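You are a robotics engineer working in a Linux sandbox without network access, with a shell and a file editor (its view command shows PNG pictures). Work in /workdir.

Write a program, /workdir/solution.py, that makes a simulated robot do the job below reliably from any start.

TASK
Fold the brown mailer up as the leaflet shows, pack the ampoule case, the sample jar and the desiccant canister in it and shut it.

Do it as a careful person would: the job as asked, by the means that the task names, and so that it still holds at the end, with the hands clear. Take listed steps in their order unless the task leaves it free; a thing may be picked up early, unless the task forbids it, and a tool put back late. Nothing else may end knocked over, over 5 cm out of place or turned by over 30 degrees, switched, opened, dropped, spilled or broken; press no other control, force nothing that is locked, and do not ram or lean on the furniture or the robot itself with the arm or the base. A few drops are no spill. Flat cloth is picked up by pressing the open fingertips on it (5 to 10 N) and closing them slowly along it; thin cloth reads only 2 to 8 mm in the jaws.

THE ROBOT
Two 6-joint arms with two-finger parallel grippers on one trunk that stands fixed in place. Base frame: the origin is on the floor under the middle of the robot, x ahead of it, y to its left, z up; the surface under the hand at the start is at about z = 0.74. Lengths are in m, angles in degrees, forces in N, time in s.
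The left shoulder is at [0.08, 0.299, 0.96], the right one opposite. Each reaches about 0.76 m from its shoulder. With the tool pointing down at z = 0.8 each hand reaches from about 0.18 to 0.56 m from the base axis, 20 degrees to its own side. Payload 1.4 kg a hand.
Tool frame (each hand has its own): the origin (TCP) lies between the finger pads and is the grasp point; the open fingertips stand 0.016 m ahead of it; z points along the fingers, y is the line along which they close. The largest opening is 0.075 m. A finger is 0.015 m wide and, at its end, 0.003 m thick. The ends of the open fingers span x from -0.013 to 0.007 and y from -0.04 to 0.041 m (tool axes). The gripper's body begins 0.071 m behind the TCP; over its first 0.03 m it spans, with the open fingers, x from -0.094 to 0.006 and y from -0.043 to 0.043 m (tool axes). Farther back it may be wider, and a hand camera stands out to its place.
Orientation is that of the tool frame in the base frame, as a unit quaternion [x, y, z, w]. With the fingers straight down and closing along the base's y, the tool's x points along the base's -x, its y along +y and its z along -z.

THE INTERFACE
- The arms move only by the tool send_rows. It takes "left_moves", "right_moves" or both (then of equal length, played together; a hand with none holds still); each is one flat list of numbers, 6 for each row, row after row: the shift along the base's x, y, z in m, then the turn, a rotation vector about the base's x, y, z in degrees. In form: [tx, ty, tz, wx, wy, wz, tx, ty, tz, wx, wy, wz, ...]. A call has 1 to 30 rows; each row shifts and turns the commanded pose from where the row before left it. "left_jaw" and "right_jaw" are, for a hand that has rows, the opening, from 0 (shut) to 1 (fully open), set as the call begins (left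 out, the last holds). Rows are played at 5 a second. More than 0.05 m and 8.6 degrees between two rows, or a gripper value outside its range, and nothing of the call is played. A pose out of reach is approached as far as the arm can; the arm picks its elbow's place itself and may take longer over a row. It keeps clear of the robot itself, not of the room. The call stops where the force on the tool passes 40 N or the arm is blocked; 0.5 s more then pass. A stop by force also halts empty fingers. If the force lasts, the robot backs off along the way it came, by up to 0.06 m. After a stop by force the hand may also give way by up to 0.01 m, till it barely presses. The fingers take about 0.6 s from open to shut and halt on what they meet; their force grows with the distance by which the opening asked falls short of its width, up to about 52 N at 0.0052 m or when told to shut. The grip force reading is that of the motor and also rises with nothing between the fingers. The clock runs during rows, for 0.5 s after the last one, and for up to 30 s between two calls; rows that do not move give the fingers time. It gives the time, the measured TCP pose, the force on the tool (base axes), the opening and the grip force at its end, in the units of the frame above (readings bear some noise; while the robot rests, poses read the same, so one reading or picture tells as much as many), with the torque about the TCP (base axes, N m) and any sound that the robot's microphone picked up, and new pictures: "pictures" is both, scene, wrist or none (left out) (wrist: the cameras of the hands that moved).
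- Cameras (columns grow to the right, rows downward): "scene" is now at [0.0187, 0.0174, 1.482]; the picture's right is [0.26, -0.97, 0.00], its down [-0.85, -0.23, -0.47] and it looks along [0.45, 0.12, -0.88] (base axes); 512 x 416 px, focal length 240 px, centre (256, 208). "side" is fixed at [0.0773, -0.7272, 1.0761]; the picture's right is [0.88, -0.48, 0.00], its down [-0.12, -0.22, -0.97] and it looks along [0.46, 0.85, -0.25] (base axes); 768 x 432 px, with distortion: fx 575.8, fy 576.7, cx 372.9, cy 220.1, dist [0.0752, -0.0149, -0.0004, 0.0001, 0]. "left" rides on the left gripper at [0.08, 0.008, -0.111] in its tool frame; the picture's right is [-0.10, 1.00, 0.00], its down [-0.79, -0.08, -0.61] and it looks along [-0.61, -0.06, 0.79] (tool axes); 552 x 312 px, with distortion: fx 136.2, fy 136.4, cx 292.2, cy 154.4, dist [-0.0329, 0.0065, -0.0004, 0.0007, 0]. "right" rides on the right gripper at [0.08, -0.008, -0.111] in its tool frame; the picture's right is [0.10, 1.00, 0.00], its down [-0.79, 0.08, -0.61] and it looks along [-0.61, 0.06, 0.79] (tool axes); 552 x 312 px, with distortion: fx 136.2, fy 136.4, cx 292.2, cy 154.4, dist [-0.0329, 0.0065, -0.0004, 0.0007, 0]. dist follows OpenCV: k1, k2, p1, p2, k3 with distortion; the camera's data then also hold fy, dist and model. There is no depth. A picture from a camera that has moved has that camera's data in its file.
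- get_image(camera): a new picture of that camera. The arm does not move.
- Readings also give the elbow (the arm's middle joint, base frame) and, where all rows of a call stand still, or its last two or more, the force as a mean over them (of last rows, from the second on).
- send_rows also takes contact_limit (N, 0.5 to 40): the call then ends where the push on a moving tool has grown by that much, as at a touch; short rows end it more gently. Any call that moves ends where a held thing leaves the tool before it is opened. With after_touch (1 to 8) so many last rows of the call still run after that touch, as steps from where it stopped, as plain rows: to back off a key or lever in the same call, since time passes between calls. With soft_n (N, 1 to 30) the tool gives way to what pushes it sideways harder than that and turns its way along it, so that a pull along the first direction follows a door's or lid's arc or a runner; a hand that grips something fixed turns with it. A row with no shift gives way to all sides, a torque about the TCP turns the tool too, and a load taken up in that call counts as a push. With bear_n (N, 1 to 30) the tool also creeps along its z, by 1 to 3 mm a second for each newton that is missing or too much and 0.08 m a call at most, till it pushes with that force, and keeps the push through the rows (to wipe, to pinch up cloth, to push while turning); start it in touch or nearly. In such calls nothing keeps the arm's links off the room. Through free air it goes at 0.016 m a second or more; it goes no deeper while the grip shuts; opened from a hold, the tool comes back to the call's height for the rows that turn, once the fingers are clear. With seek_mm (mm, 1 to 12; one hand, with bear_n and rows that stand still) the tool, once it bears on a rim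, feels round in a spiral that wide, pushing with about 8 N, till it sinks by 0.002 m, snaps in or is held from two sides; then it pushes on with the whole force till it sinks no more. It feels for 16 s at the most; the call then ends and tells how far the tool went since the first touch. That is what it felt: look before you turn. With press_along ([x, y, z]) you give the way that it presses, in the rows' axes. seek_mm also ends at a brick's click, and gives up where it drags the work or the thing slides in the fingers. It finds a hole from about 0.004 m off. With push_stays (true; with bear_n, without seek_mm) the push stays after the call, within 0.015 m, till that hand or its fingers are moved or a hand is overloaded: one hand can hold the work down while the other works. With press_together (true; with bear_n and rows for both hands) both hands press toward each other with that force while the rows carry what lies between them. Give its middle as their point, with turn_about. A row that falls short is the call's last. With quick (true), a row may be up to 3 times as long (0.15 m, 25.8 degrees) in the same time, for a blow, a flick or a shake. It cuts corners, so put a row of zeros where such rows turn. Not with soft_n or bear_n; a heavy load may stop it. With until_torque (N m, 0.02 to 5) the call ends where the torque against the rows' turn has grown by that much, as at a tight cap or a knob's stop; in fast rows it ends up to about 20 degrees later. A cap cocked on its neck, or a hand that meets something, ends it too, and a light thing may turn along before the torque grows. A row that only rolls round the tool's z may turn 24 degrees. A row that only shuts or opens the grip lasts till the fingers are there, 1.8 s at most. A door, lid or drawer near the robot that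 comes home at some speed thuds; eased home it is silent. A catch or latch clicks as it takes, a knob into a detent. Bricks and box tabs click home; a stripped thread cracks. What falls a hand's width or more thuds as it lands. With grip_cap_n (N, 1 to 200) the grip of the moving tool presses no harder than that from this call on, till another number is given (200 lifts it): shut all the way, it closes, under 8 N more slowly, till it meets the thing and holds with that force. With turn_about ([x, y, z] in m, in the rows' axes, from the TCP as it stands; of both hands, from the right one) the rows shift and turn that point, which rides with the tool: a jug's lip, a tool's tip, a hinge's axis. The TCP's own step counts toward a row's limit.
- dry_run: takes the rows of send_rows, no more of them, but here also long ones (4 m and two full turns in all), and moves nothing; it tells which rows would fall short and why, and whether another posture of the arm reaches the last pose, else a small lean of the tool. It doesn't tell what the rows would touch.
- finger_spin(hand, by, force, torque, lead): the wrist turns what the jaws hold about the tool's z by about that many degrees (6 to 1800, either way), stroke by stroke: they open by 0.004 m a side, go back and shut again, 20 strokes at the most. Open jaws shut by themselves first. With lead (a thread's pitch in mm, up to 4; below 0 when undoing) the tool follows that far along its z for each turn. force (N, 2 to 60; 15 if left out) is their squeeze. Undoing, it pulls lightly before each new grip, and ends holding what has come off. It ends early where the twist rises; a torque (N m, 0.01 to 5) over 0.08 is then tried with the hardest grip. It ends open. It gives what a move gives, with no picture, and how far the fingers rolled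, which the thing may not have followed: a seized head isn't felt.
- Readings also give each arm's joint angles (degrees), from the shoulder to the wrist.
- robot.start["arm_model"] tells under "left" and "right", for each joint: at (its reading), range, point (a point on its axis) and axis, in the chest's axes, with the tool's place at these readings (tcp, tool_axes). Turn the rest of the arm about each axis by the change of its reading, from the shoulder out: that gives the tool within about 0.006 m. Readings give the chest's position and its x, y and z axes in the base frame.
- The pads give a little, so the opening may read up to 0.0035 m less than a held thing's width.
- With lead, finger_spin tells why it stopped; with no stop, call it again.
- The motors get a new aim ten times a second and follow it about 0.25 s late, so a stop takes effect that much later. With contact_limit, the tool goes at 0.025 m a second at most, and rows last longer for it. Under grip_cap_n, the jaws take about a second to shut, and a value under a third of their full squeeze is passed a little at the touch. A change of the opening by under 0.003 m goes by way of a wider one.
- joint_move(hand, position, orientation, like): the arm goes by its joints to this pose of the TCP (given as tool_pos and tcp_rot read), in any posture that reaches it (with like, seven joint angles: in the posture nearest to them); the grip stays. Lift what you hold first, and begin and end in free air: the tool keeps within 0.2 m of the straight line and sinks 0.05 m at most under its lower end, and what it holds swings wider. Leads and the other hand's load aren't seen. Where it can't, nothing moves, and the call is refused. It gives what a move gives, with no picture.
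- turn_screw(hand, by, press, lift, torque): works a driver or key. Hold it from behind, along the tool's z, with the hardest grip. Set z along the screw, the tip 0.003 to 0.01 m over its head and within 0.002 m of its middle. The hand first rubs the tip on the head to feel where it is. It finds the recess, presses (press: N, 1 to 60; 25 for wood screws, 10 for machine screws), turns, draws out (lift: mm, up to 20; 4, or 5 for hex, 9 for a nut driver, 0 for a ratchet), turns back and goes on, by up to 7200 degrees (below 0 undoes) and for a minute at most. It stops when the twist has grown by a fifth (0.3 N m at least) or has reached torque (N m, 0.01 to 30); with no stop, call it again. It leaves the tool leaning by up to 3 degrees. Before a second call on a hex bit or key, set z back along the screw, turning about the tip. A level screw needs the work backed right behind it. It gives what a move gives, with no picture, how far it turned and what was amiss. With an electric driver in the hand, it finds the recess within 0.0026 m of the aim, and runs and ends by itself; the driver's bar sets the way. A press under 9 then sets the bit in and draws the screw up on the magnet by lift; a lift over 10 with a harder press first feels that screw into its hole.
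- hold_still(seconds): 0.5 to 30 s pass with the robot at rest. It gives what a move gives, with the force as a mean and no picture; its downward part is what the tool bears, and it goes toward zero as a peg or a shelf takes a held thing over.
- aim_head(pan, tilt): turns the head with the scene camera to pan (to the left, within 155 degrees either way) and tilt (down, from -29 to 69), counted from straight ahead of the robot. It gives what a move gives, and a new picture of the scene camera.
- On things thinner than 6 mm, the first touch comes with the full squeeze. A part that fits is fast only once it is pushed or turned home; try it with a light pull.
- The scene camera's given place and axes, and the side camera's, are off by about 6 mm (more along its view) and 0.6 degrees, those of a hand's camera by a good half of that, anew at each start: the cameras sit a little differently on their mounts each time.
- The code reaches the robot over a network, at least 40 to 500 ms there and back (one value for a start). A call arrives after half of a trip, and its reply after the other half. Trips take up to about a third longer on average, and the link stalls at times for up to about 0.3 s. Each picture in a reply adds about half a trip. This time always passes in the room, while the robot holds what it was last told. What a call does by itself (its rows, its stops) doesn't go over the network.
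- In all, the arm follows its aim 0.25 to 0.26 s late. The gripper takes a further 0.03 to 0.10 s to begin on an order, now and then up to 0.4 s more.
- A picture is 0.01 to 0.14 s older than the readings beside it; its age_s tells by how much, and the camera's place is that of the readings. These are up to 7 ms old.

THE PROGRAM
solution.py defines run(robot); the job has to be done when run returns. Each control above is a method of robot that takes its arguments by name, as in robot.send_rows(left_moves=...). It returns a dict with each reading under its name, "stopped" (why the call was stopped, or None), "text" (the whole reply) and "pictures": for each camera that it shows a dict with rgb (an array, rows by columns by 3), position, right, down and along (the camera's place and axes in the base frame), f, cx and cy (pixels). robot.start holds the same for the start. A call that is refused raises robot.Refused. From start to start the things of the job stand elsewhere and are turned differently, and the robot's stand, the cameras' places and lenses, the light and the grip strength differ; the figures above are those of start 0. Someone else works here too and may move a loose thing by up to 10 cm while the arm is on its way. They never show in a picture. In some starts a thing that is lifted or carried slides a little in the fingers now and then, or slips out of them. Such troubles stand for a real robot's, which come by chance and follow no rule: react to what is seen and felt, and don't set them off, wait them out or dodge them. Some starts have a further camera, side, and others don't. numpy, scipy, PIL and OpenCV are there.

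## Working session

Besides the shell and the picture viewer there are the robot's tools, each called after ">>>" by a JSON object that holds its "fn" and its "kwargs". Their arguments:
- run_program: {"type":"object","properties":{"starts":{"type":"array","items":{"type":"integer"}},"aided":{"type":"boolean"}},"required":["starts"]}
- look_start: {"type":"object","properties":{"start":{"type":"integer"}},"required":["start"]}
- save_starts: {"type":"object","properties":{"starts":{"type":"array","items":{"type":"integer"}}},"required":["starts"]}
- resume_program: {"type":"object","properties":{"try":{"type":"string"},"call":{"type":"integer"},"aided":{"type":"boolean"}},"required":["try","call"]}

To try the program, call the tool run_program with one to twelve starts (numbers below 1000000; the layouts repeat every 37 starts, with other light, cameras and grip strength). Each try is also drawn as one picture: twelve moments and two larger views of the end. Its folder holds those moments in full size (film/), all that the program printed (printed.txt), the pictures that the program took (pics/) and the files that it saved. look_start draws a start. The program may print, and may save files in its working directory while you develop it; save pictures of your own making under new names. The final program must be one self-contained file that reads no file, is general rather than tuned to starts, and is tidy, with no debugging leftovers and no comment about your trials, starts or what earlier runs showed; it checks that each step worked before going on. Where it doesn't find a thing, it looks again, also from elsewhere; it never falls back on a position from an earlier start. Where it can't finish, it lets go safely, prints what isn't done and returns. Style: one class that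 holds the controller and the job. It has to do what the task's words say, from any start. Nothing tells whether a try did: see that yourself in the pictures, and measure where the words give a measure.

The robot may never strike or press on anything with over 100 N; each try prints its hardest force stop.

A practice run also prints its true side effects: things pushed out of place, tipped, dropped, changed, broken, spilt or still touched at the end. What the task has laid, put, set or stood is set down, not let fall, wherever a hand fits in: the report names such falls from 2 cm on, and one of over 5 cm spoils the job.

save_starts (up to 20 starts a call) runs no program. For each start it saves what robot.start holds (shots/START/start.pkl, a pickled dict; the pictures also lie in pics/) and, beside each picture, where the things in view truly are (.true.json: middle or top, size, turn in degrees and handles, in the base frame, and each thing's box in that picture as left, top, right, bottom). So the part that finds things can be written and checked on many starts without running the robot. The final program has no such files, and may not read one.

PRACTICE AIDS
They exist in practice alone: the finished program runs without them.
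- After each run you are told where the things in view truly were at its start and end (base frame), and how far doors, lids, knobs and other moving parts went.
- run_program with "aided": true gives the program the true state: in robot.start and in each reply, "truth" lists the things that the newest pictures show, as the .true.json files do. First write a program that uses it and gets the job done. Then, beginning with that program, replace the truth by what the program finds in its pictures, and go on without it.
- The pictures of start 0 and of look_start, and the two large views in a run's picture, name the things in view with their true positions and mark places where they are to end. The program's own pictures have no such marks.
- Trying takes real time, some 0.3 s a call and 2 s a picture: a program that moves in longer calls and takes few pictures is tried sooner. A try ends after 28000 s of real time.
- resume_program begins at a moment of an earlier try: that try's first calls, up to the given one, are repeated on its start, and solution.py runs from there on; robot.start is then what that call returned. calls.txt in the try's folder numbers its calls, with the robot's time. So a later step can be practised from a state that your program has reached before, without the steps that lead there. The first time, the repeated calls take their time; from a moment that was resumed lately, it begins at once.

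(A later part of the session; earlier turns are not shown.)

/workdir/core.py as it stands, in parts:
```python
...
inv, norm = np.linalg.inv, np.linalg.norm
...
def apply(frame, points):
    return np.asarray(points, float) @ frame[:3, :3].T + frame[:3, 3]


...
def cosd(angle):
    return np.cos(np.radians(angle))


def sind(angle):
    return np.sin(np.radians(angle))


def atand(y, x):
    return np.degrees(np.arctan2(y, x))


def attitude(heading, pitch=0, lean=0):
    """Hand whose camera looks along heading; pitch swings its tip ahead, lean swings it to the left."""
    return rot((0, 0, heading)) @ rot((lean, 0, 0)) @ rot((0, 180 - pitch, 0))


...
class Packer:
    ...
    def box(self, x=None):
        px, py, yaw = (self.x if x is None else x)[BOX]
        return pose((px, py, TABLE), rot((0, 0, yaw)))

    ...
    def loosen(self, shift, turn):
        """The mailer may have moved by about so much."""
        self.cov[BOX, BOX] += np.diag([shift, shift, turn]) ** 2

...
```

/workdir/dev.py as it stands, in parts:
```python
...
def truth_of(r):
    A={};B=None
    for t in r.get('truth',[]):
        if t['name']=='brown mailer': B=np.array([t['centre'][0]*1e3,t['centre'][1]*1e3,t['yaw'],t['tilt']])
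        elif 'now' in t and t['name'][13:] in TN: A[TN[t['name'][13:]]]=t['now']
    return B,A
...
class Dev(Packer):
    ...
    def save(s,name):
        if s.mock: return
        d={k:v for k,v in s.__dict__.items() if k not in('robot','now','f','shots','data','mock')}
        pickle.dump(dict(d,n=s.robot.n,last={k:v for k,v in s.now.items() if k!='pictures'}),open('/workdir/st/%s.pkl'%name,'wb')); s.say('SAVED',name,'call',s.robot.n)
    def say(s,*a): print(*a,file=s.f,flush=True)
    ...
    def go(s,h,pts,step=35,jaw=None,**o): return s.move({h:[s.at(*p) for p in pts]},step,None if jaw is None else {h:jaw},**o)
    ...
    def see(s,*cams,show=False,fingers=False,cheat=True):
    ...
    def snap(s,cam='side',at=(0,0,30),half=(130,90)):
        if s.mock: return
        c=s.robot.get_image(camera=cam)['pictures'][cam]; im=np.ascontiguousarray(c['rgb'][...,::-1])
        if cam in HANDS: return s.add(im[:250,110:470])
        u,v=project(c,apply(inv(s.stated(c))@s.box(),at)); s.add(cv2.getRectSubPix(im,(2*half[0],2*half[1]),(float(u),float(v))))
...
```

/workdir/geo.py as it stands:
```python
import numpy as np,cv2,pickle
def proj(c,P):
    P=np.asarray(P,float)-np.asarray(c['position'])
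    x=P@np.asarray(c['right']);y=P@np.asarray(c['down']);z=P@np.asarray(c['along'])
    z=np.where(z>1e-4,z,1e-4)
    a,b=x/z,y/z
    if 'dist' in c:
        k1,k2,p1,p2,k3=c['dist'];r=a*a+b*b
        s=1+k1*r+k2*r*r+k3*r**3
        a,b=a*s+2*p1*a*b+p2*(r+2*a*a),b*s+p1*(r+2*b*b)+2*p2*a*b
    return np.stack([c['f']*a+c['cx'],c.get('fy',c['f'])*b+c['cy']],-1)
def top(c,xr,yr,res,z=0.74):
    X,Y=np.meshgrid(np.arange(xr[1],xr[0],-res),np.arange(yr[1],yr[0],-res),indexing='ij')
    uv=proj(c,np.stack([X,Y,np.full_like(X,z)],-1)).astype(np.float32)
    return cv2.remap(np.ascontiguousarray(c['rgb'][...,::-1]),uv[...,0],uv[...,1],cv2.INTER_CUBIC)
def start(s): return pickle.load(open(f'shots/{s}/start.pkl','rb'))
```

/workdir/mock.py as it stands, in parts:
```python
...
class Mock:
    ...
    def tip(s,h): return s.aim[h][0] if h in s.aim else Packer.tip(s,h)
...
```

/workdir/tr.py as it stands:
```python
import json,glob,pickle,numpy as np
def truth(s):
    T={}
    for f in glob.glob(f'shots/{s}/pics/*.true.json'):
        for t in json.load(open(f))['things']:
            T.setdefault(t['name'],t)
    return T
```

>>> {"fn": "run_program", "kwargs": {"starts": [36,21], "aided": true}}

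```text
start 36: the program ran to its end; ended at 116 s after 88 calls; force stops 0; side effects: sample box is still touched; picture: runs/019_start36/film.png
truly, at the start (base frame, m): brown mailer middle [0.416, 0.098, 0.741], turned -179.0 degrees; ampoule case middle [0.468, -0.249, 0.749], turned -117.0 degrees; brown mailer inside top [0.416, 0.094, 0.743], turned -179.0 degrees; sample jar middle [0.409, 0.336, 0.752], turned 157.0 degrees; desiccant canister middle [0.53, 0.244, 0.748], turned 15.0 degrees; brown mailer right lid wing middle [0.314, -0.068, 0.741], turned to 0.0 degrees (shut 90.0, open 0.0); brown mailer lid middle [0.417, -0.067, 0.741], turned to -0.0 degrees (shut 90.0, open 0.0); brown mailer tuck flap middle [0.418, -0.144, 0.741], turned to -0.0 degrees (shut 90.0, open 0.0); brown mailer right back ear middle [0.303, 0.015, 0.741], turned to 0.0 degrees (shut 90.0, open 0.0); brown mailer back wall middle [0.416, 0.015, 0.741], turned to -0.0 degrees (shut 90.0, open 0.0); brown mailer right front ear middle [0.301, 0.178, 0.741], turned to -0.0 degrees (shut 90.0, open 0.0); brown mailer right outer wall middle [0.293, 0.097, 0.741], turned to -0.0 degrees (shut 90.0, open 0.0); brown mailer right wall top middle [0.261, 0.096, 0.741], turned to -0.0 degrees (shut 90.0, open 0.0); brown mailer right inner wall middle [0.229, 0.096, 0.741], turned to -0.0 degrees (shut 90.0, open 0.0); brown mailer left lid wing middle [0.52, -0.066, 0.741], turned to 0.0 degrees (shut 90.0, open 0.0); brown mailer front wall middle [0.415, 0.18, 0.741], turned to 0.0 degrees (shut 90.0, open 0.0)
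truly, at the end (base frame, m): brown mailer middle [0.415, 0.098, 0.741], turned -179.0 degrees; ampoule case middle [0.468, -0.249, 0.749], turned -117.0 degrees; brown mailer inside top [0.415, 0.094, 0.743], turned -179.0 degrees; sample jar middle [0.409, 0.336, 0.752], turned 157.0 degrees; desiccant canister middle [0.53, 0.244, 0.748], turned 15.0 degrees; brown mailer front wall middle [0.414, 0.18, 0.742], turned to 0.5 degrees (shut 90.0, open 0.0); brown mailer back wall middle [0.416, 0.015, 0.741], turned to 0.0 degrees (shut 90.0, open 0.0); brown mailer right front ear middle [0.301, 0.178, 0.742], turned to 0.0 degrees (shut 90.0, open 0.0); brown mailer right outer wall middle [0.293, 0.097, 0.742], turned to 0.0 degrees (shut 90.0, open 0.0); brown mailer right back ear middle [0.303, 0.015, 0.742], turned to 0.0 degrees (shut 90.0, open 0.0); brown mailer right wall top middle [0.26, 0.096, 0.742], turned to -0.0 degrees (shut 90.0, open 0.0); brown mailer lid middle [0.417, -0.067, 0.742], turned to -0.0 degrees (shut 90.0, open 0.0); brown mailer left back ear middle [0.53, 0.017, 0.742], turned to 0.0 degrees (shut 90.0, open 0.0); brown mailer right lid wing middle [0.314, -0.068, 0.742], turned to 0.0 degrees (shut 90.0, open 0.0); brown mailer left outer wall middle [0.538, 0.099, 0.742], turned to 0.0 degrees (shut 90.0, open 0.0); brown mailer left front ear middle [0.528, 0.181, 0.742], turned to 0.0 degrees (shut 90.0, open 0.0)
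truly, parts that move: brown mailer right lid wing turns from 90 (shut) to 0 (open) degrees: 0 at the start, 0 to 0 on the way, 0 at the end; brown mailer lid turns from 90 (shut) to 0 (open) degrees: -0 at the start, -0 to -0 on the way, -0 at the end; brown mailer tuck flap turns from 90 (shut) to 0 (open) degrees: -0 at the start, -0 to -0 on the way, -0 at the end; brown mailer right back ear turns from 90 (shut) to 0 (open) degrees: 0 at the start, 0 to 0 on the way, 0 at the end; brown mailer back wall turns from 90 (shut) to 0 (open) degrees: -0 at the start, -0 to -0 on the way, 0 at the end; brown mailer right front ear turns from 90 (shut) to 0 (open) degrees: -0 at the start, -0 to -0 on the way, 0 at the end; brown mailer right outer wall turns from 90 (shut) to 0 (open) degrees: -0 at the start, -0 to -0 on the way, 0 at the end; brown mailer right wall top turns from 90 (shut) to 0 (open) degrees: -0 at the start, -0 to -0 on the way, -0 at the end

start 21: the program ran to its end; ended at 131 s after 88 calls; force stops 0; side effects: sample box is still touched; picture: runs/019_start21/film.png
truly, at the start (base frame, m): brown mailer middle [0.446, -0.065, 0.741], turned -1.0 degrees; ampoule case middle [0.42, -0.268, 0.749], turned 160.0 degrees; brown mailer inside top [0.446, -0.061, 0.743], turned -1.0 degrees; sample jar middle [0.44, 0.257, 0.752], turned 96.0 degrees; desiccant canister middle [0.299, 0.229, 0.748], turned 94.0 degrees; brown mailer left front ear middle [0.332, -0.146, 0.741], turned to -0.0 degrees (shut 90.0, open 0.0); brown mailer front wall middle [0.445, -0.148, 0.741], turned to 0.0 degrees (shut 90.0, open 0.0); brown mailer left outer wall middle [0.324, -0.064, 0.741], turned to -0.0 degrees (shut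 90.0, open 0.0); brown mailer left lid wing middle [0.345, 0.101, 0.741], turned to 0.0 degrees (shut 90.0, open 0.0); brown mailer left wall top middle [0.291, -0.064, 0.741], turned to -0.0 degrees (shut 90.0, open 0.0); brown mailer left inner wall middle [0.26, -0.063, 0.741], turned to -0.0 degrees (shut 90.0, open 0.0); brown mailer left back ear middle [0.334, 0.017, 0.741], turned to 0.0 degrees (shut 90.0, open 0.0); brown mailer tuck flap middle [0.449, 0.177, 0.741], turned to -0.0 degrees (shut 90.0, open 0.0); brown mailer lid middle [0.448, 0.099, 0.741], turned to -0.0 degrees (shut 90.0, open 0.0); brown mailer right front ear middle [0.559, -0.148, 0.741], turned to -0.0 degrees (shut 90.0, open 0.0); brown mailer back wall middle [0.447, 0.018, 0.741], turned to -0.0 degrees (shut 90.0, open 0.0)
truly, at the end (base frame, m): brown mailer middle [0.446, -0.066, 0.741], turned -1.0 degrees; ampoule case middle [0.42, -0.268, 0.749], turned 160.0 degrees; brown mailer inside top [0.446, -0.062, 0.743], turned -1.0 degrees; sample jar middle [0.44, 0.257, 0.752], turned 96.0 degrees; desiccant canister middle [0.299, 0.229, 0.748], turned 94.0 degrees; brown mailer front wall middle [0.445, -0.148, 0.742], turned to 0.8 degrees (shut 90.0, open 0.0); brown mailer back wall middle [0.447, 0.018, 0.741], turned to 0.0 degrees (shut 90.0, open 0.0); brown mailer left front ear middle [0.332, -0.146, 0.742], turned to 0.0 degrees (shut 90.0, open 0.0); brown mailer left outer wall middle [0.324, -0.064, 0.742], turned to 0.0 degrees (shut 90.0, open 0.0); brown mailer left back ear middle [0.333, 0.017, 0.742], turned to 0.0 degrees (shut 90.0, open 0.0); brown mailer left wall top middle [0.291, -0.064, 0.742], turned to -0.0 degrees (shut 90.0, open 0.0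); brown mailer lid middle [0.448, 0.099, 0.742], turned to -0.0 degrees (shut 90.0, open 0.0); brown mailer left lid wing middle [0.345, 0.101, 0.742], turned to 0.0 degrees (shut 90.0, open 0.0); brown mailer left inner wall middle [0.259, -0.064, 0.742], turned to -0.0 degrees (shut 90.0, open 0.0); brown mailer right back ear middle [0.561, 0.015, 0.742], turned to 0.0 degrees (shut 90.0, open 0.0); brown mailer right front ear middle [0.559, -0.149, 0.742], turned to 0.0 degrees (shut 90.0, open 0.0)
truly, parts that move: brown mailer left front ear turns from 90 (shut) to 0 (open) degrees: -0 at the start, -0 to -0 on the way, 0 at the end; brown mailer front wall turns from 90 (shut) to 0 (open) degrees: 0 at the start, 0 to 6.9 on the way, 0.8 at the end; brown mailer left outer wall turns from 90 (shut) to 0 (open) degrees: -0 at the start, -0 to -0 on the way, 0 at the end; brown mailer left lid wing turns from 90 (shut) to 0 (open) degrees: 0 at the start, 0 to 0 on the way, 0 at the end; brown mailer left wall top turns from 90 (shut) to 0 (open) degrees: -0 at the start, -0 to -0 on the way, -0 at the end; brown mailer left inner wall turns from 90 (shut) to 0 (open) degrees: -0 at the start, -0 to -0 on the way, -0 at the end; brown mailer left back ear turns from 90 (shut) to 0 (open) degrees: 0 at the start, 0 to 0 on the way, 0 at the end; brown mailer tuck flap turns from 90 (shut) to 0 (open) degrees: -0 at the start, -0 to -0 on the way, -0 at the end
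```

```bash
cd /workdir; grep -hv ' see ' runs/019*/out.txt
```

```text
0 0 6 0 in [ 3.  -0.5] push [0.8 0.8] 0.5 lift [0.9 6.6] angle 5.9 slip 0.8 [446. -65.  -1.   0.]
8 0 6 0 in [ 3.1 -0.3] push [0.9 0.4] 0.0 lift [1.1 5.9] angle 5.0 slip 0.9 [446. -65.  -1.   0.]
15 0 6 0 in [ 3.3 -0.1] push [0.6 0.8] 0.9 lift [15.5 11.5] angle 1.2 slip 10.3 [446. -65.  -1.   0.]
-5 20 6 0 in [4.9 4.1] push [ 8.1 -0.2] 0.0 lift [21.4  5.3] angle 0.0 slip 5.3 [446. -66.  -1.   0.]
0 20 6 0 in [3.3 2.1] push [2.6 0.5] -0.0 lift [23.4 11.4] angle 0.0 slip 11.4 [446. -66.  -1.   0.]
5 20 6 0 in [3.3 0.4] push [0.8 0.8] 0.0 lift [19.4 12.1] angle 0.5 slip 11.6 [446. -66.  -1.   0.]
10 20 6 0 in [ 3.  -0.1] push [1.4 1.2] 1.4 lift [1.6 4.5] angle 4.3 slip 0.3 [446. -66.  -1.   0.]
20 20 6 0 in [3.  0.4] push [1. 0.] 0.6 lift [8.7 9.1] angle 0.8 slip 8.3 [446. -66.  -1.   0.]
30 20 6 0 in [2.6 0.5] push [1.1 0.2] 0.5 lift [17.6 16.7] angle 0.7 slip 16.0 [446. -66.  -1.   0.]
0 0 11 0 in [ 3.5 -0.7] push [2.4 0.6] 0.6 lift [2.9 7.1] angle 6.9 slip 0.2 [446. -66.  -1.   0.]
8 0 11 0 in [ 4.2 -0.2] push [1.7 0.6] 0.1 lift [2.3 6.5] angle 5.6 slip 0.9 [446. -66.  -1.   0.]
15 0 11 0 in [ 3.9 -0.4] push [2.2 0.6] 0.1 lift [22.9 12.6] angle 0.5 slip 12.1 [446. -66.  -1.   0.]
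-5 20 11 0 in [0.3 4.2] push [49.1  0.4] 0.0 lift [51.1 10.3] angle 0.0 slip 10.3 [446. -66.  -1.   0.]
0 20 11 0 in [3.2 2. ] push [44.4  6.3] 0.0 lift [45.8 14.1] angle 0.0 slip 14.1 [446. -66.  -1.   0.]
5 20 11 0 in [3.2 0.4] push [2.7 1.3] 0.5 lift [2.8 6.8] angle 5.6 slip 1.2 [446. -66.  -1.   0.]
10 20 11 0 in [ 3.  -0.1] push [2.5 1.1] 1.0 lift [2.8 7.4] angle 6.6 slip 0.8 [446. -66.  -1.   0.]
20 20 11 0 in [3.3 0.4] push [2.  0.6] 0.0 lift [31.2 15.7] angle 1.1 slip 14.6 [446. -66.  -1.   0.]
30 20 11 0 in [2.7 1.4] push [2.1 0.1] 0.6 lift [27.8 15.5] angle 0.7 slip 14.8 [446. -66.  -1.   0.]
5 20 9 -10 in [3.3 2. ] push [2.  0.3] 0.0 lift [30.   9.9] angle 0.0 slip 9.9 [446. -66.  -1.   0.]
5 20 9 10 in [3.1 1. ] push [1.8 0.8] 0.1 lift [1.9 5.5] angle 4.5 slip 1.0 [446. -66.  -1.   0.]
5 20 9 20 in [2.9 1.9] push [2.  0.9] 0.0 lift [2.1 5.5] angle 4.6 slip 0.9 [446. -66.  -1.   0.]
0 0 6 0 in [ 3.4 -0.1] push [0.6 0. ] -0.0 lift [1.1 6.3] angle 5.7 slip 0.6 [ 416.   98. -179.    0.]
8 0 6 0 in [ 3.6 -0.3] push [0.6 0.6] 0.2 lift [17.  12.2] angle 0.7 slip 11.5 [ 416.   98. -179.    0.]
15 0 6 0 in [ 3.8 -0.3] push [ 0.7 -0.1] 0.1 lift [14.8 11.8] angle 1.3 slip 10.5 [ 416.   98. -179.    0.]
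-5 20 6 0 in [2.4 4.4] push [18.3 -0.2] 0.0 lift [23.6  6. ] angle 0.0 slip 6.0 [ 416.   98. -179.    0.]
0 20 6 0 in [6.1 2.8] push [19.4  1.1] -0.0 lift [18.8  7.8] angle 0.0 slip 7.8 [ 416.   98. -179.    0.]
5 20 6 0 in [2.6 0.4] push [0.9 0.3] 0.1 lift [19.2 10.1] angle 1.2 slip 8.9 [ 416.   98. -179.    0.]
10 20 6 0 in [2.8 0.1] push [1.  0.1] 1.1 lift [1.1 4.7] angle 5.1 slip -0.4 [ 415.   98. -179.    0.]
20 20 6 0 in [2.8 0.6] push [0.5 0. ] 0.3 lift [11.   8.6] angle 0.9 slip 7.7 [ 415.   98. -179.    0.]
30 20 6 0 in [2.5 0.9] push [0.5 0.1] 0.4 lift [15.6 11.6] angle 1.0 slip 10.6 [ 415.   98. -179.    0.]
0 0 11 0 in [ 2.8 -0.3] push [2.6 2. ] 2.7 lift [2.5 6.6] angle 7.1 slip -0.4 [ 415.   98. -179.    0.]
8 0 11 0 in [ 3.5 -0.2] push [1.9 0.1] 0.3 lift [2.1 6.9] angle 6.4 slip 0.5 [ 415.   98. -179.    0.]
15 0 11 0 in [ 3.9 -0.2] push [1.3 0.4] -0.0 lift [27.4 13.5] angle 0.5 slip 13.0 [ 415.   98. -179.    0.]
-5 20 11 0 in [0.1 4.6] push [40.9 -0.2] -0.0 lift [45.9  8.9] angle 0.0 slip 8.9 [ 415.   98. -179.    0.]
0 20 11 0 in [8.1 3. ] push [36.4  3.8] 0.0 lift [36.8 12.5] angle 0.0 slip 12.5 [ 415.   98. -179.    0.]
5 20 11 0 in [2.7 0.9] push [2.6 0.1] 0.0 lift [34.7 14.5] angle 1.1 slip 13.4 [ 415.   98. -179.    0.]
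10 20 11 0 in [ 2.9 -0.2] push [2.3 0.7] 0.8 lift [2.1 5.4] angle 5.6 slip -0.1 [ 415.   98. -179.    0.]
20 20 11 0 in [2.7 0.4] push [2.2 0.7] 0.0 lift [29.8 16.8] angle 0.9 slip 15.9 [ 415.   98. -179.    0.]
30 20 11 0 in [2.4 1.2] push [1.8 0.1] 0.2 lift [22.6 11.8] angle 0.7 slip 11.1 [ 415.   98. -179.    0.]
5 20 9 -10 in [2.8 2.5] push [1.7 0.3] -0.0 lift [1.5 4.3] angle 3.6 slip 0.7 [ 415.   98. -179.    0.]
5 20 9 10 in [2.8 1.2] push [1.6 0.8] 0.6 lift [1.5 5. ] angle 4.4 slip 0.6 [ 415.   98. -179.    0.]
5 20 9 20 in [2.6 1.8] push [1.6 0.5] 0.0 lift [1.8 5.9] angle 5.1 slip 0.8 [ 415.   98. -179.    0.]
```

```bash
cd /workdir
cat > exp.py <<'EOF'
from dev import *
STATE='/workdir/st/a0.pkl'
U=30
A=lambda lean,pitch=0,head=0:attitude(180+head,pitch,lean)
def arc(v0,s,a,r,R,f=0,t=0,back=0,z0=1.5):
    e=np.array([0,s*cosd(a),sind(a)]); n=np.array([0,-s*sind(a),cosd(a)])
    return (np.array([U,v0,z0])+r*e-back*n,R,-f*e+t*n)
def lift(P,h,v0,s,r,sched):
    R=A(0); r+=2
    for k in range(3):
        P.go(h,[((U,v0+s*(r+8),14),R),((U,v0+s*(r+7),4),R),((U,v0+s*(r+7),0),R,(0,0,-1.5)),((U,v0+s*(r+3),0),R,(0,0,-1.5)),arc(v0,s,0,r,R,3,-2,z0=0)],jaw=0,step=10)
        P.go(h,[arc(v0,s,0,r,R,11,-2,z0=0)],tag='push')
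        P.go(h,[arc(v0,s,a,r,R,f,t,z0=0) for a,f,t in sched],tag='lift')
        p=apply(inv(P.box()),P.tip(h)[:3,3]); a=atand(p[2],s*(p[1]-v0)); rr=np.hypot(p[2],p[1]-v0); P.say('   angle',a,rr-r)
        P.go(h,[arc(v0,s,a,rr+2,R,z0=0),arc(v0,s,a,r+15,R,z0=0),((U,v0+s*(r+14),30),R)],tag='off')
        if P.mock or truth_of(P.now)[1].get('front' if s<0 else 'lid',9)>3: break
def main(P):
    Rr=A(45); Rl=A(-45)
    P.go('right',[((U,18,4.5),A(35)),((U,10,20),Rr),((U,0,12),Rr),((U,0,4.5),Rr),((U,0,4.5),Rr,(0,0,-20))],step=15,tag='press')
    lift(P,'left',-54,-1,57,[(2,11,0),(6,11,1.3),(12,11,2.3),(20,11,2.8),(30,10,3),(38,10,3),(45,10,3)])
    P.go('left',[((U,-122,12),Rl)],jaw=0,pictures='wrist'); P.see('left',show=True)
    P.go('left',[((U,-112,4),Rl),((U,-101,5),Rl)],step=12,tag='under')
    P.go('left',[arc(-54,-1,a,41,Rl,0,3,4) for a in range(25,71,15)],step=20,tag='fold')
    P.go('left',[arc(-54,-1,a,41,Rl,min(4,(a-70)/10),3.5,4) for a in range(85,131,15)],step=20,tag='fold')
    P.go('right',[((U,0,4.5),Rr),((U,40,50),Rr)],tag='free',pictures='wrist'); P.see('right',show=True)
    Rl=A(-30)
    P.go('left',[arc(-54,-1,a,41,Rl,2,4,4) for a in(145,160,171)]+[((U,-14,11),Rl,(0,0,-22))],step=20,tag='flat')
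    P.go('right',[((U,280,50),A(0))],pictures='wrist',tag='over'); P.loosen(3,2); P.see('right',show=True)
    lift(P,'right',54,1,214,[(.6,11,0),(2,9,.5),(6,7,.7),(12,6,.8),(19,5,.8),(26,5,.8),(33,5,.8),(38,5,.8)])
    Rr=A(55)
    P.go('right',[((U,282,14),Rr)],jaw=0,pictures='wrist'); P.see('right',show=True)
    P.save('a2')
    P.go('right',[((U,270,4),Rr),((U,256,5),Rr)],step=12,tag='under')
    for v,z in((235,45),(205,100),(165,140),(125,100),(85,52)):
        P.go('right',[((U,v,z),Rr,(0,-1,1))],step=25,tag='up')
    P.snap(half=(160,110),at=(0,30,80))
    Rr=A(45)
    P.go('right',[arc(54,1,a,45,Rr,0,3.5,4) for a in range(75,121,15)],step=20,tag='fold')
    P.save('a3')
    P.go('right',[arc(54,1,a,45,Rr,2,5,4) for a in(135,150)],step=20,tag='fold')
    P.snap('scene',half=(80,55))
EOF
python mock.py 36
```

```text
fold arms=40
free arms=40
fold arms=33
time 47
```

>>> {"fn": "resume_program", "kwargs": {"try": "015_start36", "call": 5, "aided": true}}

```text
start 36: the program ran to its end; ended at 75 s after 39 calls; force stops 0; side effects: sample box front is still touched; picture: runs/020_start36/film.png
truly, at the start (base frame, m): brown mailer middle [0.416, 0.098, 0.741], turned -179.0 degrees; ampoule case middle [0.468, -0.249, 0.749], turned -117.0 degrees; brown mailer inside top [0.416, 0.094, 0.743], turned -179.0 degrees; sample jar middle [0.409, 0.336, 0.752], turned 157.0 degrees; desiccant canister middle [0.53, 0.244, 0.748], turned 15.0 degrees; brown mailer right lid wing middle [0.314, -0.068, 0.741], turned to 0.0 degrees (shut 90.0, open 0.0); brown mailer lid middle [0.417, -0.067, 0.741], turned to -0.0 degrees (shut 90.0, open 0.0); brown mailer tuck flap middle [0.418, -0.144, 0.741], turned to -0.0 degrees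 (shut 90.0, open 0.0); brown mailer right back ear middle [0.303, 0.015, 0.741], turned to 0.0 degrees (shut 90.0, open 0.0); brown mailer back wall middle [0.416, 0.015, 0.741], turned to -0.0 degrees (shut 90.0, open 0.0); brown mailer right front ear middle [0.301, 0.178, 0.741], turned to -0.0 degrees (shut 90.0, open 0.0); brown mailer right outer wall middle [0.293, 0.097, 0.741], turned to -0.0 degrees (shut 90.0, open 0.0); brown mailer right wall top middle [0.261, 0.096, 0.741], turned to -0.0 degrees (shut 90.0, open 0.0); brown mailer right inner wall middle [0.229, 0.096, 0.741], turned to -0.0 degrees (shut 90.0, open 0.0); brown mailer left lid wing middle [0.52, -0.066, 0.741], turned to 0.0 degrees (shut 90.0, open 0.0); brown mailer front wall middle [0.415, 0.18, 0.741], turned to 0.0 degrees (shut 90.0, open 0.0)
truly, at the end (base frame, m): brown mailer middle [0.415, 0.031, 0.742], turned -177.0 degrees; ampoule case middle [0.471, -0.275, 0.749], turned -126.0 degrees; brown mailer inside top [0.416, 0.027, 0.743], turned -177.0 degrees; sample jar middle [0.409, 0.336, 0.752], turned 157.0 degrees; desiccant canister middle [0.53, 0.244, 0.748], turned 15.0 degrees; brown mailer front wall middle [0.411, 0.108, 0.758], turned to 34.0 degrees (shut 90.0, open 0.0); brown mailer right front ear middle [0.298, 0.101, 0.757], turned to 0.0 degrees (shut 90.0, open 0.0); brown mailer right outer wall middle [0.293, 0.024, 0.742], turned to 0.0 degrees (shut 90.0, open 0.0); brown mailer back wall middle [0.42, -0.053, 0.742], turned to -0.0 degrees (shut 90.0, open 0.0); brown mailer right wall top middle [0.261, 0.022, 0.742], turned to -0.0 degrees (shut 90.0, open 0.0); brown mailer right back ear middle [0.306, -0.057, 0.742], turned to 0.1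 degrees (shut 90.0, open 0.0); brown mailer left front ear middle [0.525, 0.113, 0.757], turned to -0.0 degrees (shut 90.0, open 0.0); brown mailer left outer wall middle [0.538, 0.037, 0.742], turned to 0.0 degrees (shut 90.0, open 0.0); brown mailer right inner wall middle [0.229, 0.02, 0.742], turned to -0.0 degrees (shut 90.0, open 0.0); brown mailer left back ear middle [0.533, -0.045, 0.742], turned to 0.0 degrees (shut 90.0, open 0.0); brown mailer left wall top middle [0.57, 0.039, 0.742], turned to 0.0 degrees (shut 90.0, open 0.0)
truly, parts that move: brown mailer right lid wing turns from 90 (shut) to 0 (open) degrees: 0 at the start, 0 to 0.3 on the way, 0.3 at the end; brown mailer lid turns from 90 (shut) to 0 (open) degrees: -0 at the start, -0.1 to 0.6 on the way, 0 at the end; brown mailer tuck flap turns from 90 (shut) to 0 (open) degrees: -0 at the start, -0 to 0.2 on the way, 0.2 at the end; brown mailer right back ear turns from 90 (shut) to 0 (open) degrees: 0 at the start, 0 to 0.1 on the way, 0.1 at the end; brown mailer back wall turns from 90 (shut) to 0 (open) degrees: -0 at the start, -0 to 0.6 on the way, -0 at the end; brown mailer right front ear turns from 90 (shut) to 0 (open) degrees: -0 at the start, -0 to -0 on the way, 0 at the end; brown mailer right outer wall turns from 90 (shut) to 0 (open) degrees: -0 at the start, -0 to -0 on the way, 0 at the end; brown mailer right wall top turns from 90 (shut) to 0 (open) degrees: -0 at the start, -0 to -0 on the way, -0 at the end
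```

```bash
cd /workdir && cat v/last.txt
```

```text
6 press R [33.6  2.2 -3.6] e [ 3.6  2.2 -8.1] F [-1.9  1.9 20.1] g0.0 M415,99,-179/0  
8 push L [  29.3 -109.5   -0.3] e [-0.7  3.5 -0.3] F [-0.  -9.4  1.7] g0.0 M415,99,-179/0  
9 lift L [ 27.1 -64.5  36.8] e [-2.9 31.2 -4.9] F [ 0.2 -0.8 -1.3] g0.0 M415,98,-179/0 front=1 
   angle 74.12840392109504 -20.702321240635506
10 off L [  27.8 -131.4   30.3] e [-2.2 -4.4  0.3] F [ 0.7 -0.2  1.6] g0.0 M415,98,-179/0 front=1 
12 push L [  29.6 -110.3    0. ] e [-0.4  2.7  0. ] F [-3.3 -9.  -2.1] g0.0 M415,98,-179/0 front=1 
13 lift L [  30.3 -102.6   28.8] e [  0.3  -6.9 -13. ] F [-0.4 -8.6 -2.8] g0.0 M415,98,-179/0 front=31 
   angle 30.616407607162184 -2.5305808462403476
14 off L [  30.4 -132.2   28.4] e [ 0.4 -5.2 -1.6] F [-0.2  0.9  1.1] g0.0 M415,98,-179/0 front=10 
  see left 234 108 [ 415.8   97.6 -179.2]
16 under L [  29.6 -108.1    3.6] e [-0.4 -7.1 -1.4] F [-1.5 -4.5 -1.1] g0.0 M415,98,-179/0 front=10 
17 fold L [ 28.4 -81.9  34.9] e [ -1.6 -10.1  -3.7] F [-1.6 -6.8 -0.2] g0.0 M415,98,-179/0 front=54 
18 fold L [ 30.6 -58.5  11. ] e [  0.6 -27.8 -24.5] F [-0.7 -6.9  2.3] g0.0 M415,98,-179/0 front=67 
19 free R [31.1 40.2 49.9] e [ 1.1  0.2 -0.1] F [-4.7 -2.8 -1.8] g0.0 M413,53,-179/2 front=36 
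  see right 182 10 [ 415.8   97.6 -179.2]
20 flat L [ 37.7 -26.5  -1.4] e [  7.7 -12.5 -12.4] F [-1.3 -3.9 21.8] g0.0 M415,28,-177/0 front=32 
21 over R [ 31.2 280.5  49.5] e [ 1.2  0.5 -0.5] F [-3.1 -1.7 -0.9] g0.0 M415,28,-177/0 front=32 
  see right 211 25 [ 419.4  105.6 -183.3]
23 push R [ 21.  226.2   6.7] e [ -9.  -43.8   6.7] F [2.6 2.1 0.4] g0.0 M415,30,-177/0 front=33 
24 lift R [ 29.3 205.6 129.7] e [ -0.7 -18.6  -3.2] F [2.1 0.7 0.4] g0.0 M415,29,-177/0 front=33 
   angle 40.56052849997867 -16.487856723462272
25 off R [ 30.9 286.   28.2] e [ 0.9  2.  -1.8] F [-2.5 -1.3  0.4] g0.0 M415,29,-177/0 front=33 
27 push R [ 20.2 226.    6.3] e [ -9.8 -44.    6.3] F [2.6 2.8 0.2] g0.0 M415,30,-177/0 front=34 
28 lift R [ 29.  206.7 132.7] e [ -1.  -17.5  -0.2] F [ 0.4  1.2 -0.2] g0.0 M415,30,-177/0 front=34 
   angle 41.0034717407924 -13.683556160942402
29 off R [ 30.8 286.   29. ] e [ 0.8  2.  -1. ] F [ 0.1 -1.3  1.7] g0.0 M415,30,-177/0 front=34 
31 push R [ 21.9 226.    5.3] e [ -8.1 -44.    5.3] F [-0.4  0.5 -0.7] g0.0 M415,31,-177/0 front=34 
32 lift R [ 28.5 210.1 128.5] e [ -1.5 -14.1  -4.5] F [ 2.4  0.9 -0.3] g0.0 M415,31,-177/0 front=34 
   angle 39.45103329790786 -13.829293869122893
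33 off R [ 32.  286.4  30.3] e [2.  2.4 0.3] F [4.  1.5 1.8] g0.0 M415,31,-177/0 front=34 
  see right 235 87 [ 420.9  105.7 -183.9]
SAVED a2 call 34
35 under R [ 31.6 256.8   5.2] e [1.6 0.8 0.2] F [-1.8  1.9 -0.2] g0.0 M415,31,-177/0 front=34 
36 up R [ 33.6 235.6  49.8] e [3.6 0.6 4.8] F [-2.4  1.1 -1.9] g0.0 M415,31,-177/0 front=34 
37 up R [ 30.  204.7 104.9] e [-0.  -0.3  4.9] F [-3.6  1.  -1. ] g0.0 M415,31,-177/0 front=34 
38 up R [ 33.3 165.4 144.5] e [3.3 0.4 4.5] F [ 0.1  0.2 -0.5] g0.0 M415,31,-177/0 front=34 
39 up R [ 32.4 123.8 104.2] e [ 2.4 -1.2  4.2] F [1.7 1.6 0.4] g0.0 M415,31,-177/0 front=34 
40 up R [29.3 81.3 59. ] e [-0.7 -3.7  7. ] F [4.7 3.  2.1] g0.0 M415,31,-177/0 front=34 
42 fold R [32.8 31.5 42.3] e [ 2.8 -3.5 -0.2] F [2.5 3.1 1.1] g0.0 M415,31,-177/0 front=34 
SAVED a3 call 42
43 fold R [37.1 30.5  4.6] e [  7.1  13.4 -22.9] F [-1.7  0.3  0.5] g0.0 M415,31,-177/0 front=34 
```

View /workdir/v/last.png

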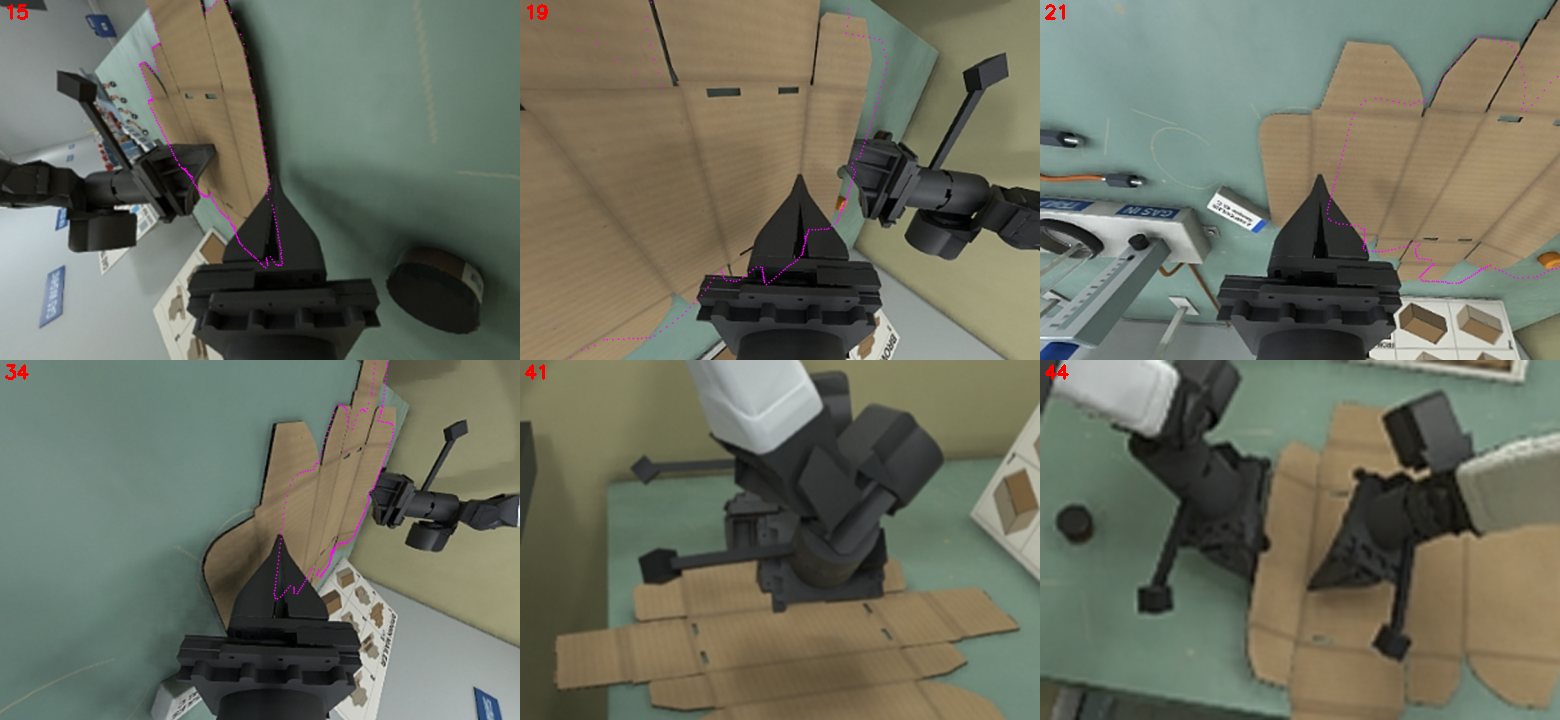

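```bash
cd /workdir && ls && wc -l *.py
```

```text
__pycache__
box.py
cal.pkl
core.py
dev.py
exp.py
fit0.py
geo.py
id1.py
id2.py
id3.py
kin.py
lab.py
mock.py
out.txt
pics
plot.py
runs
s1.pkl
s2.pkl
s3.pkl
s4.pkl
shots
solution.py
st
start0
t1.py
t2.py
t3.py
t4.py
t5.py
t6.py
t7.py
tr.py
v
   34 box.py
  458 core.py
   79 dev.py
   41 exp.py
   47 fit0.py
   16 geo.py
   19 id1.py
   21 id2.py
   31 id3.py
   48 kin.py
  152 lab.py
   42 mock.py
   16 plot.py
    8 solution.py
   17 t1.py
   20 t2.py
   13 t3.py
   54 t4.py
   16 t5.py
   12 t6.py
   20 t7.py
    7 tr.py
 1171 total
```

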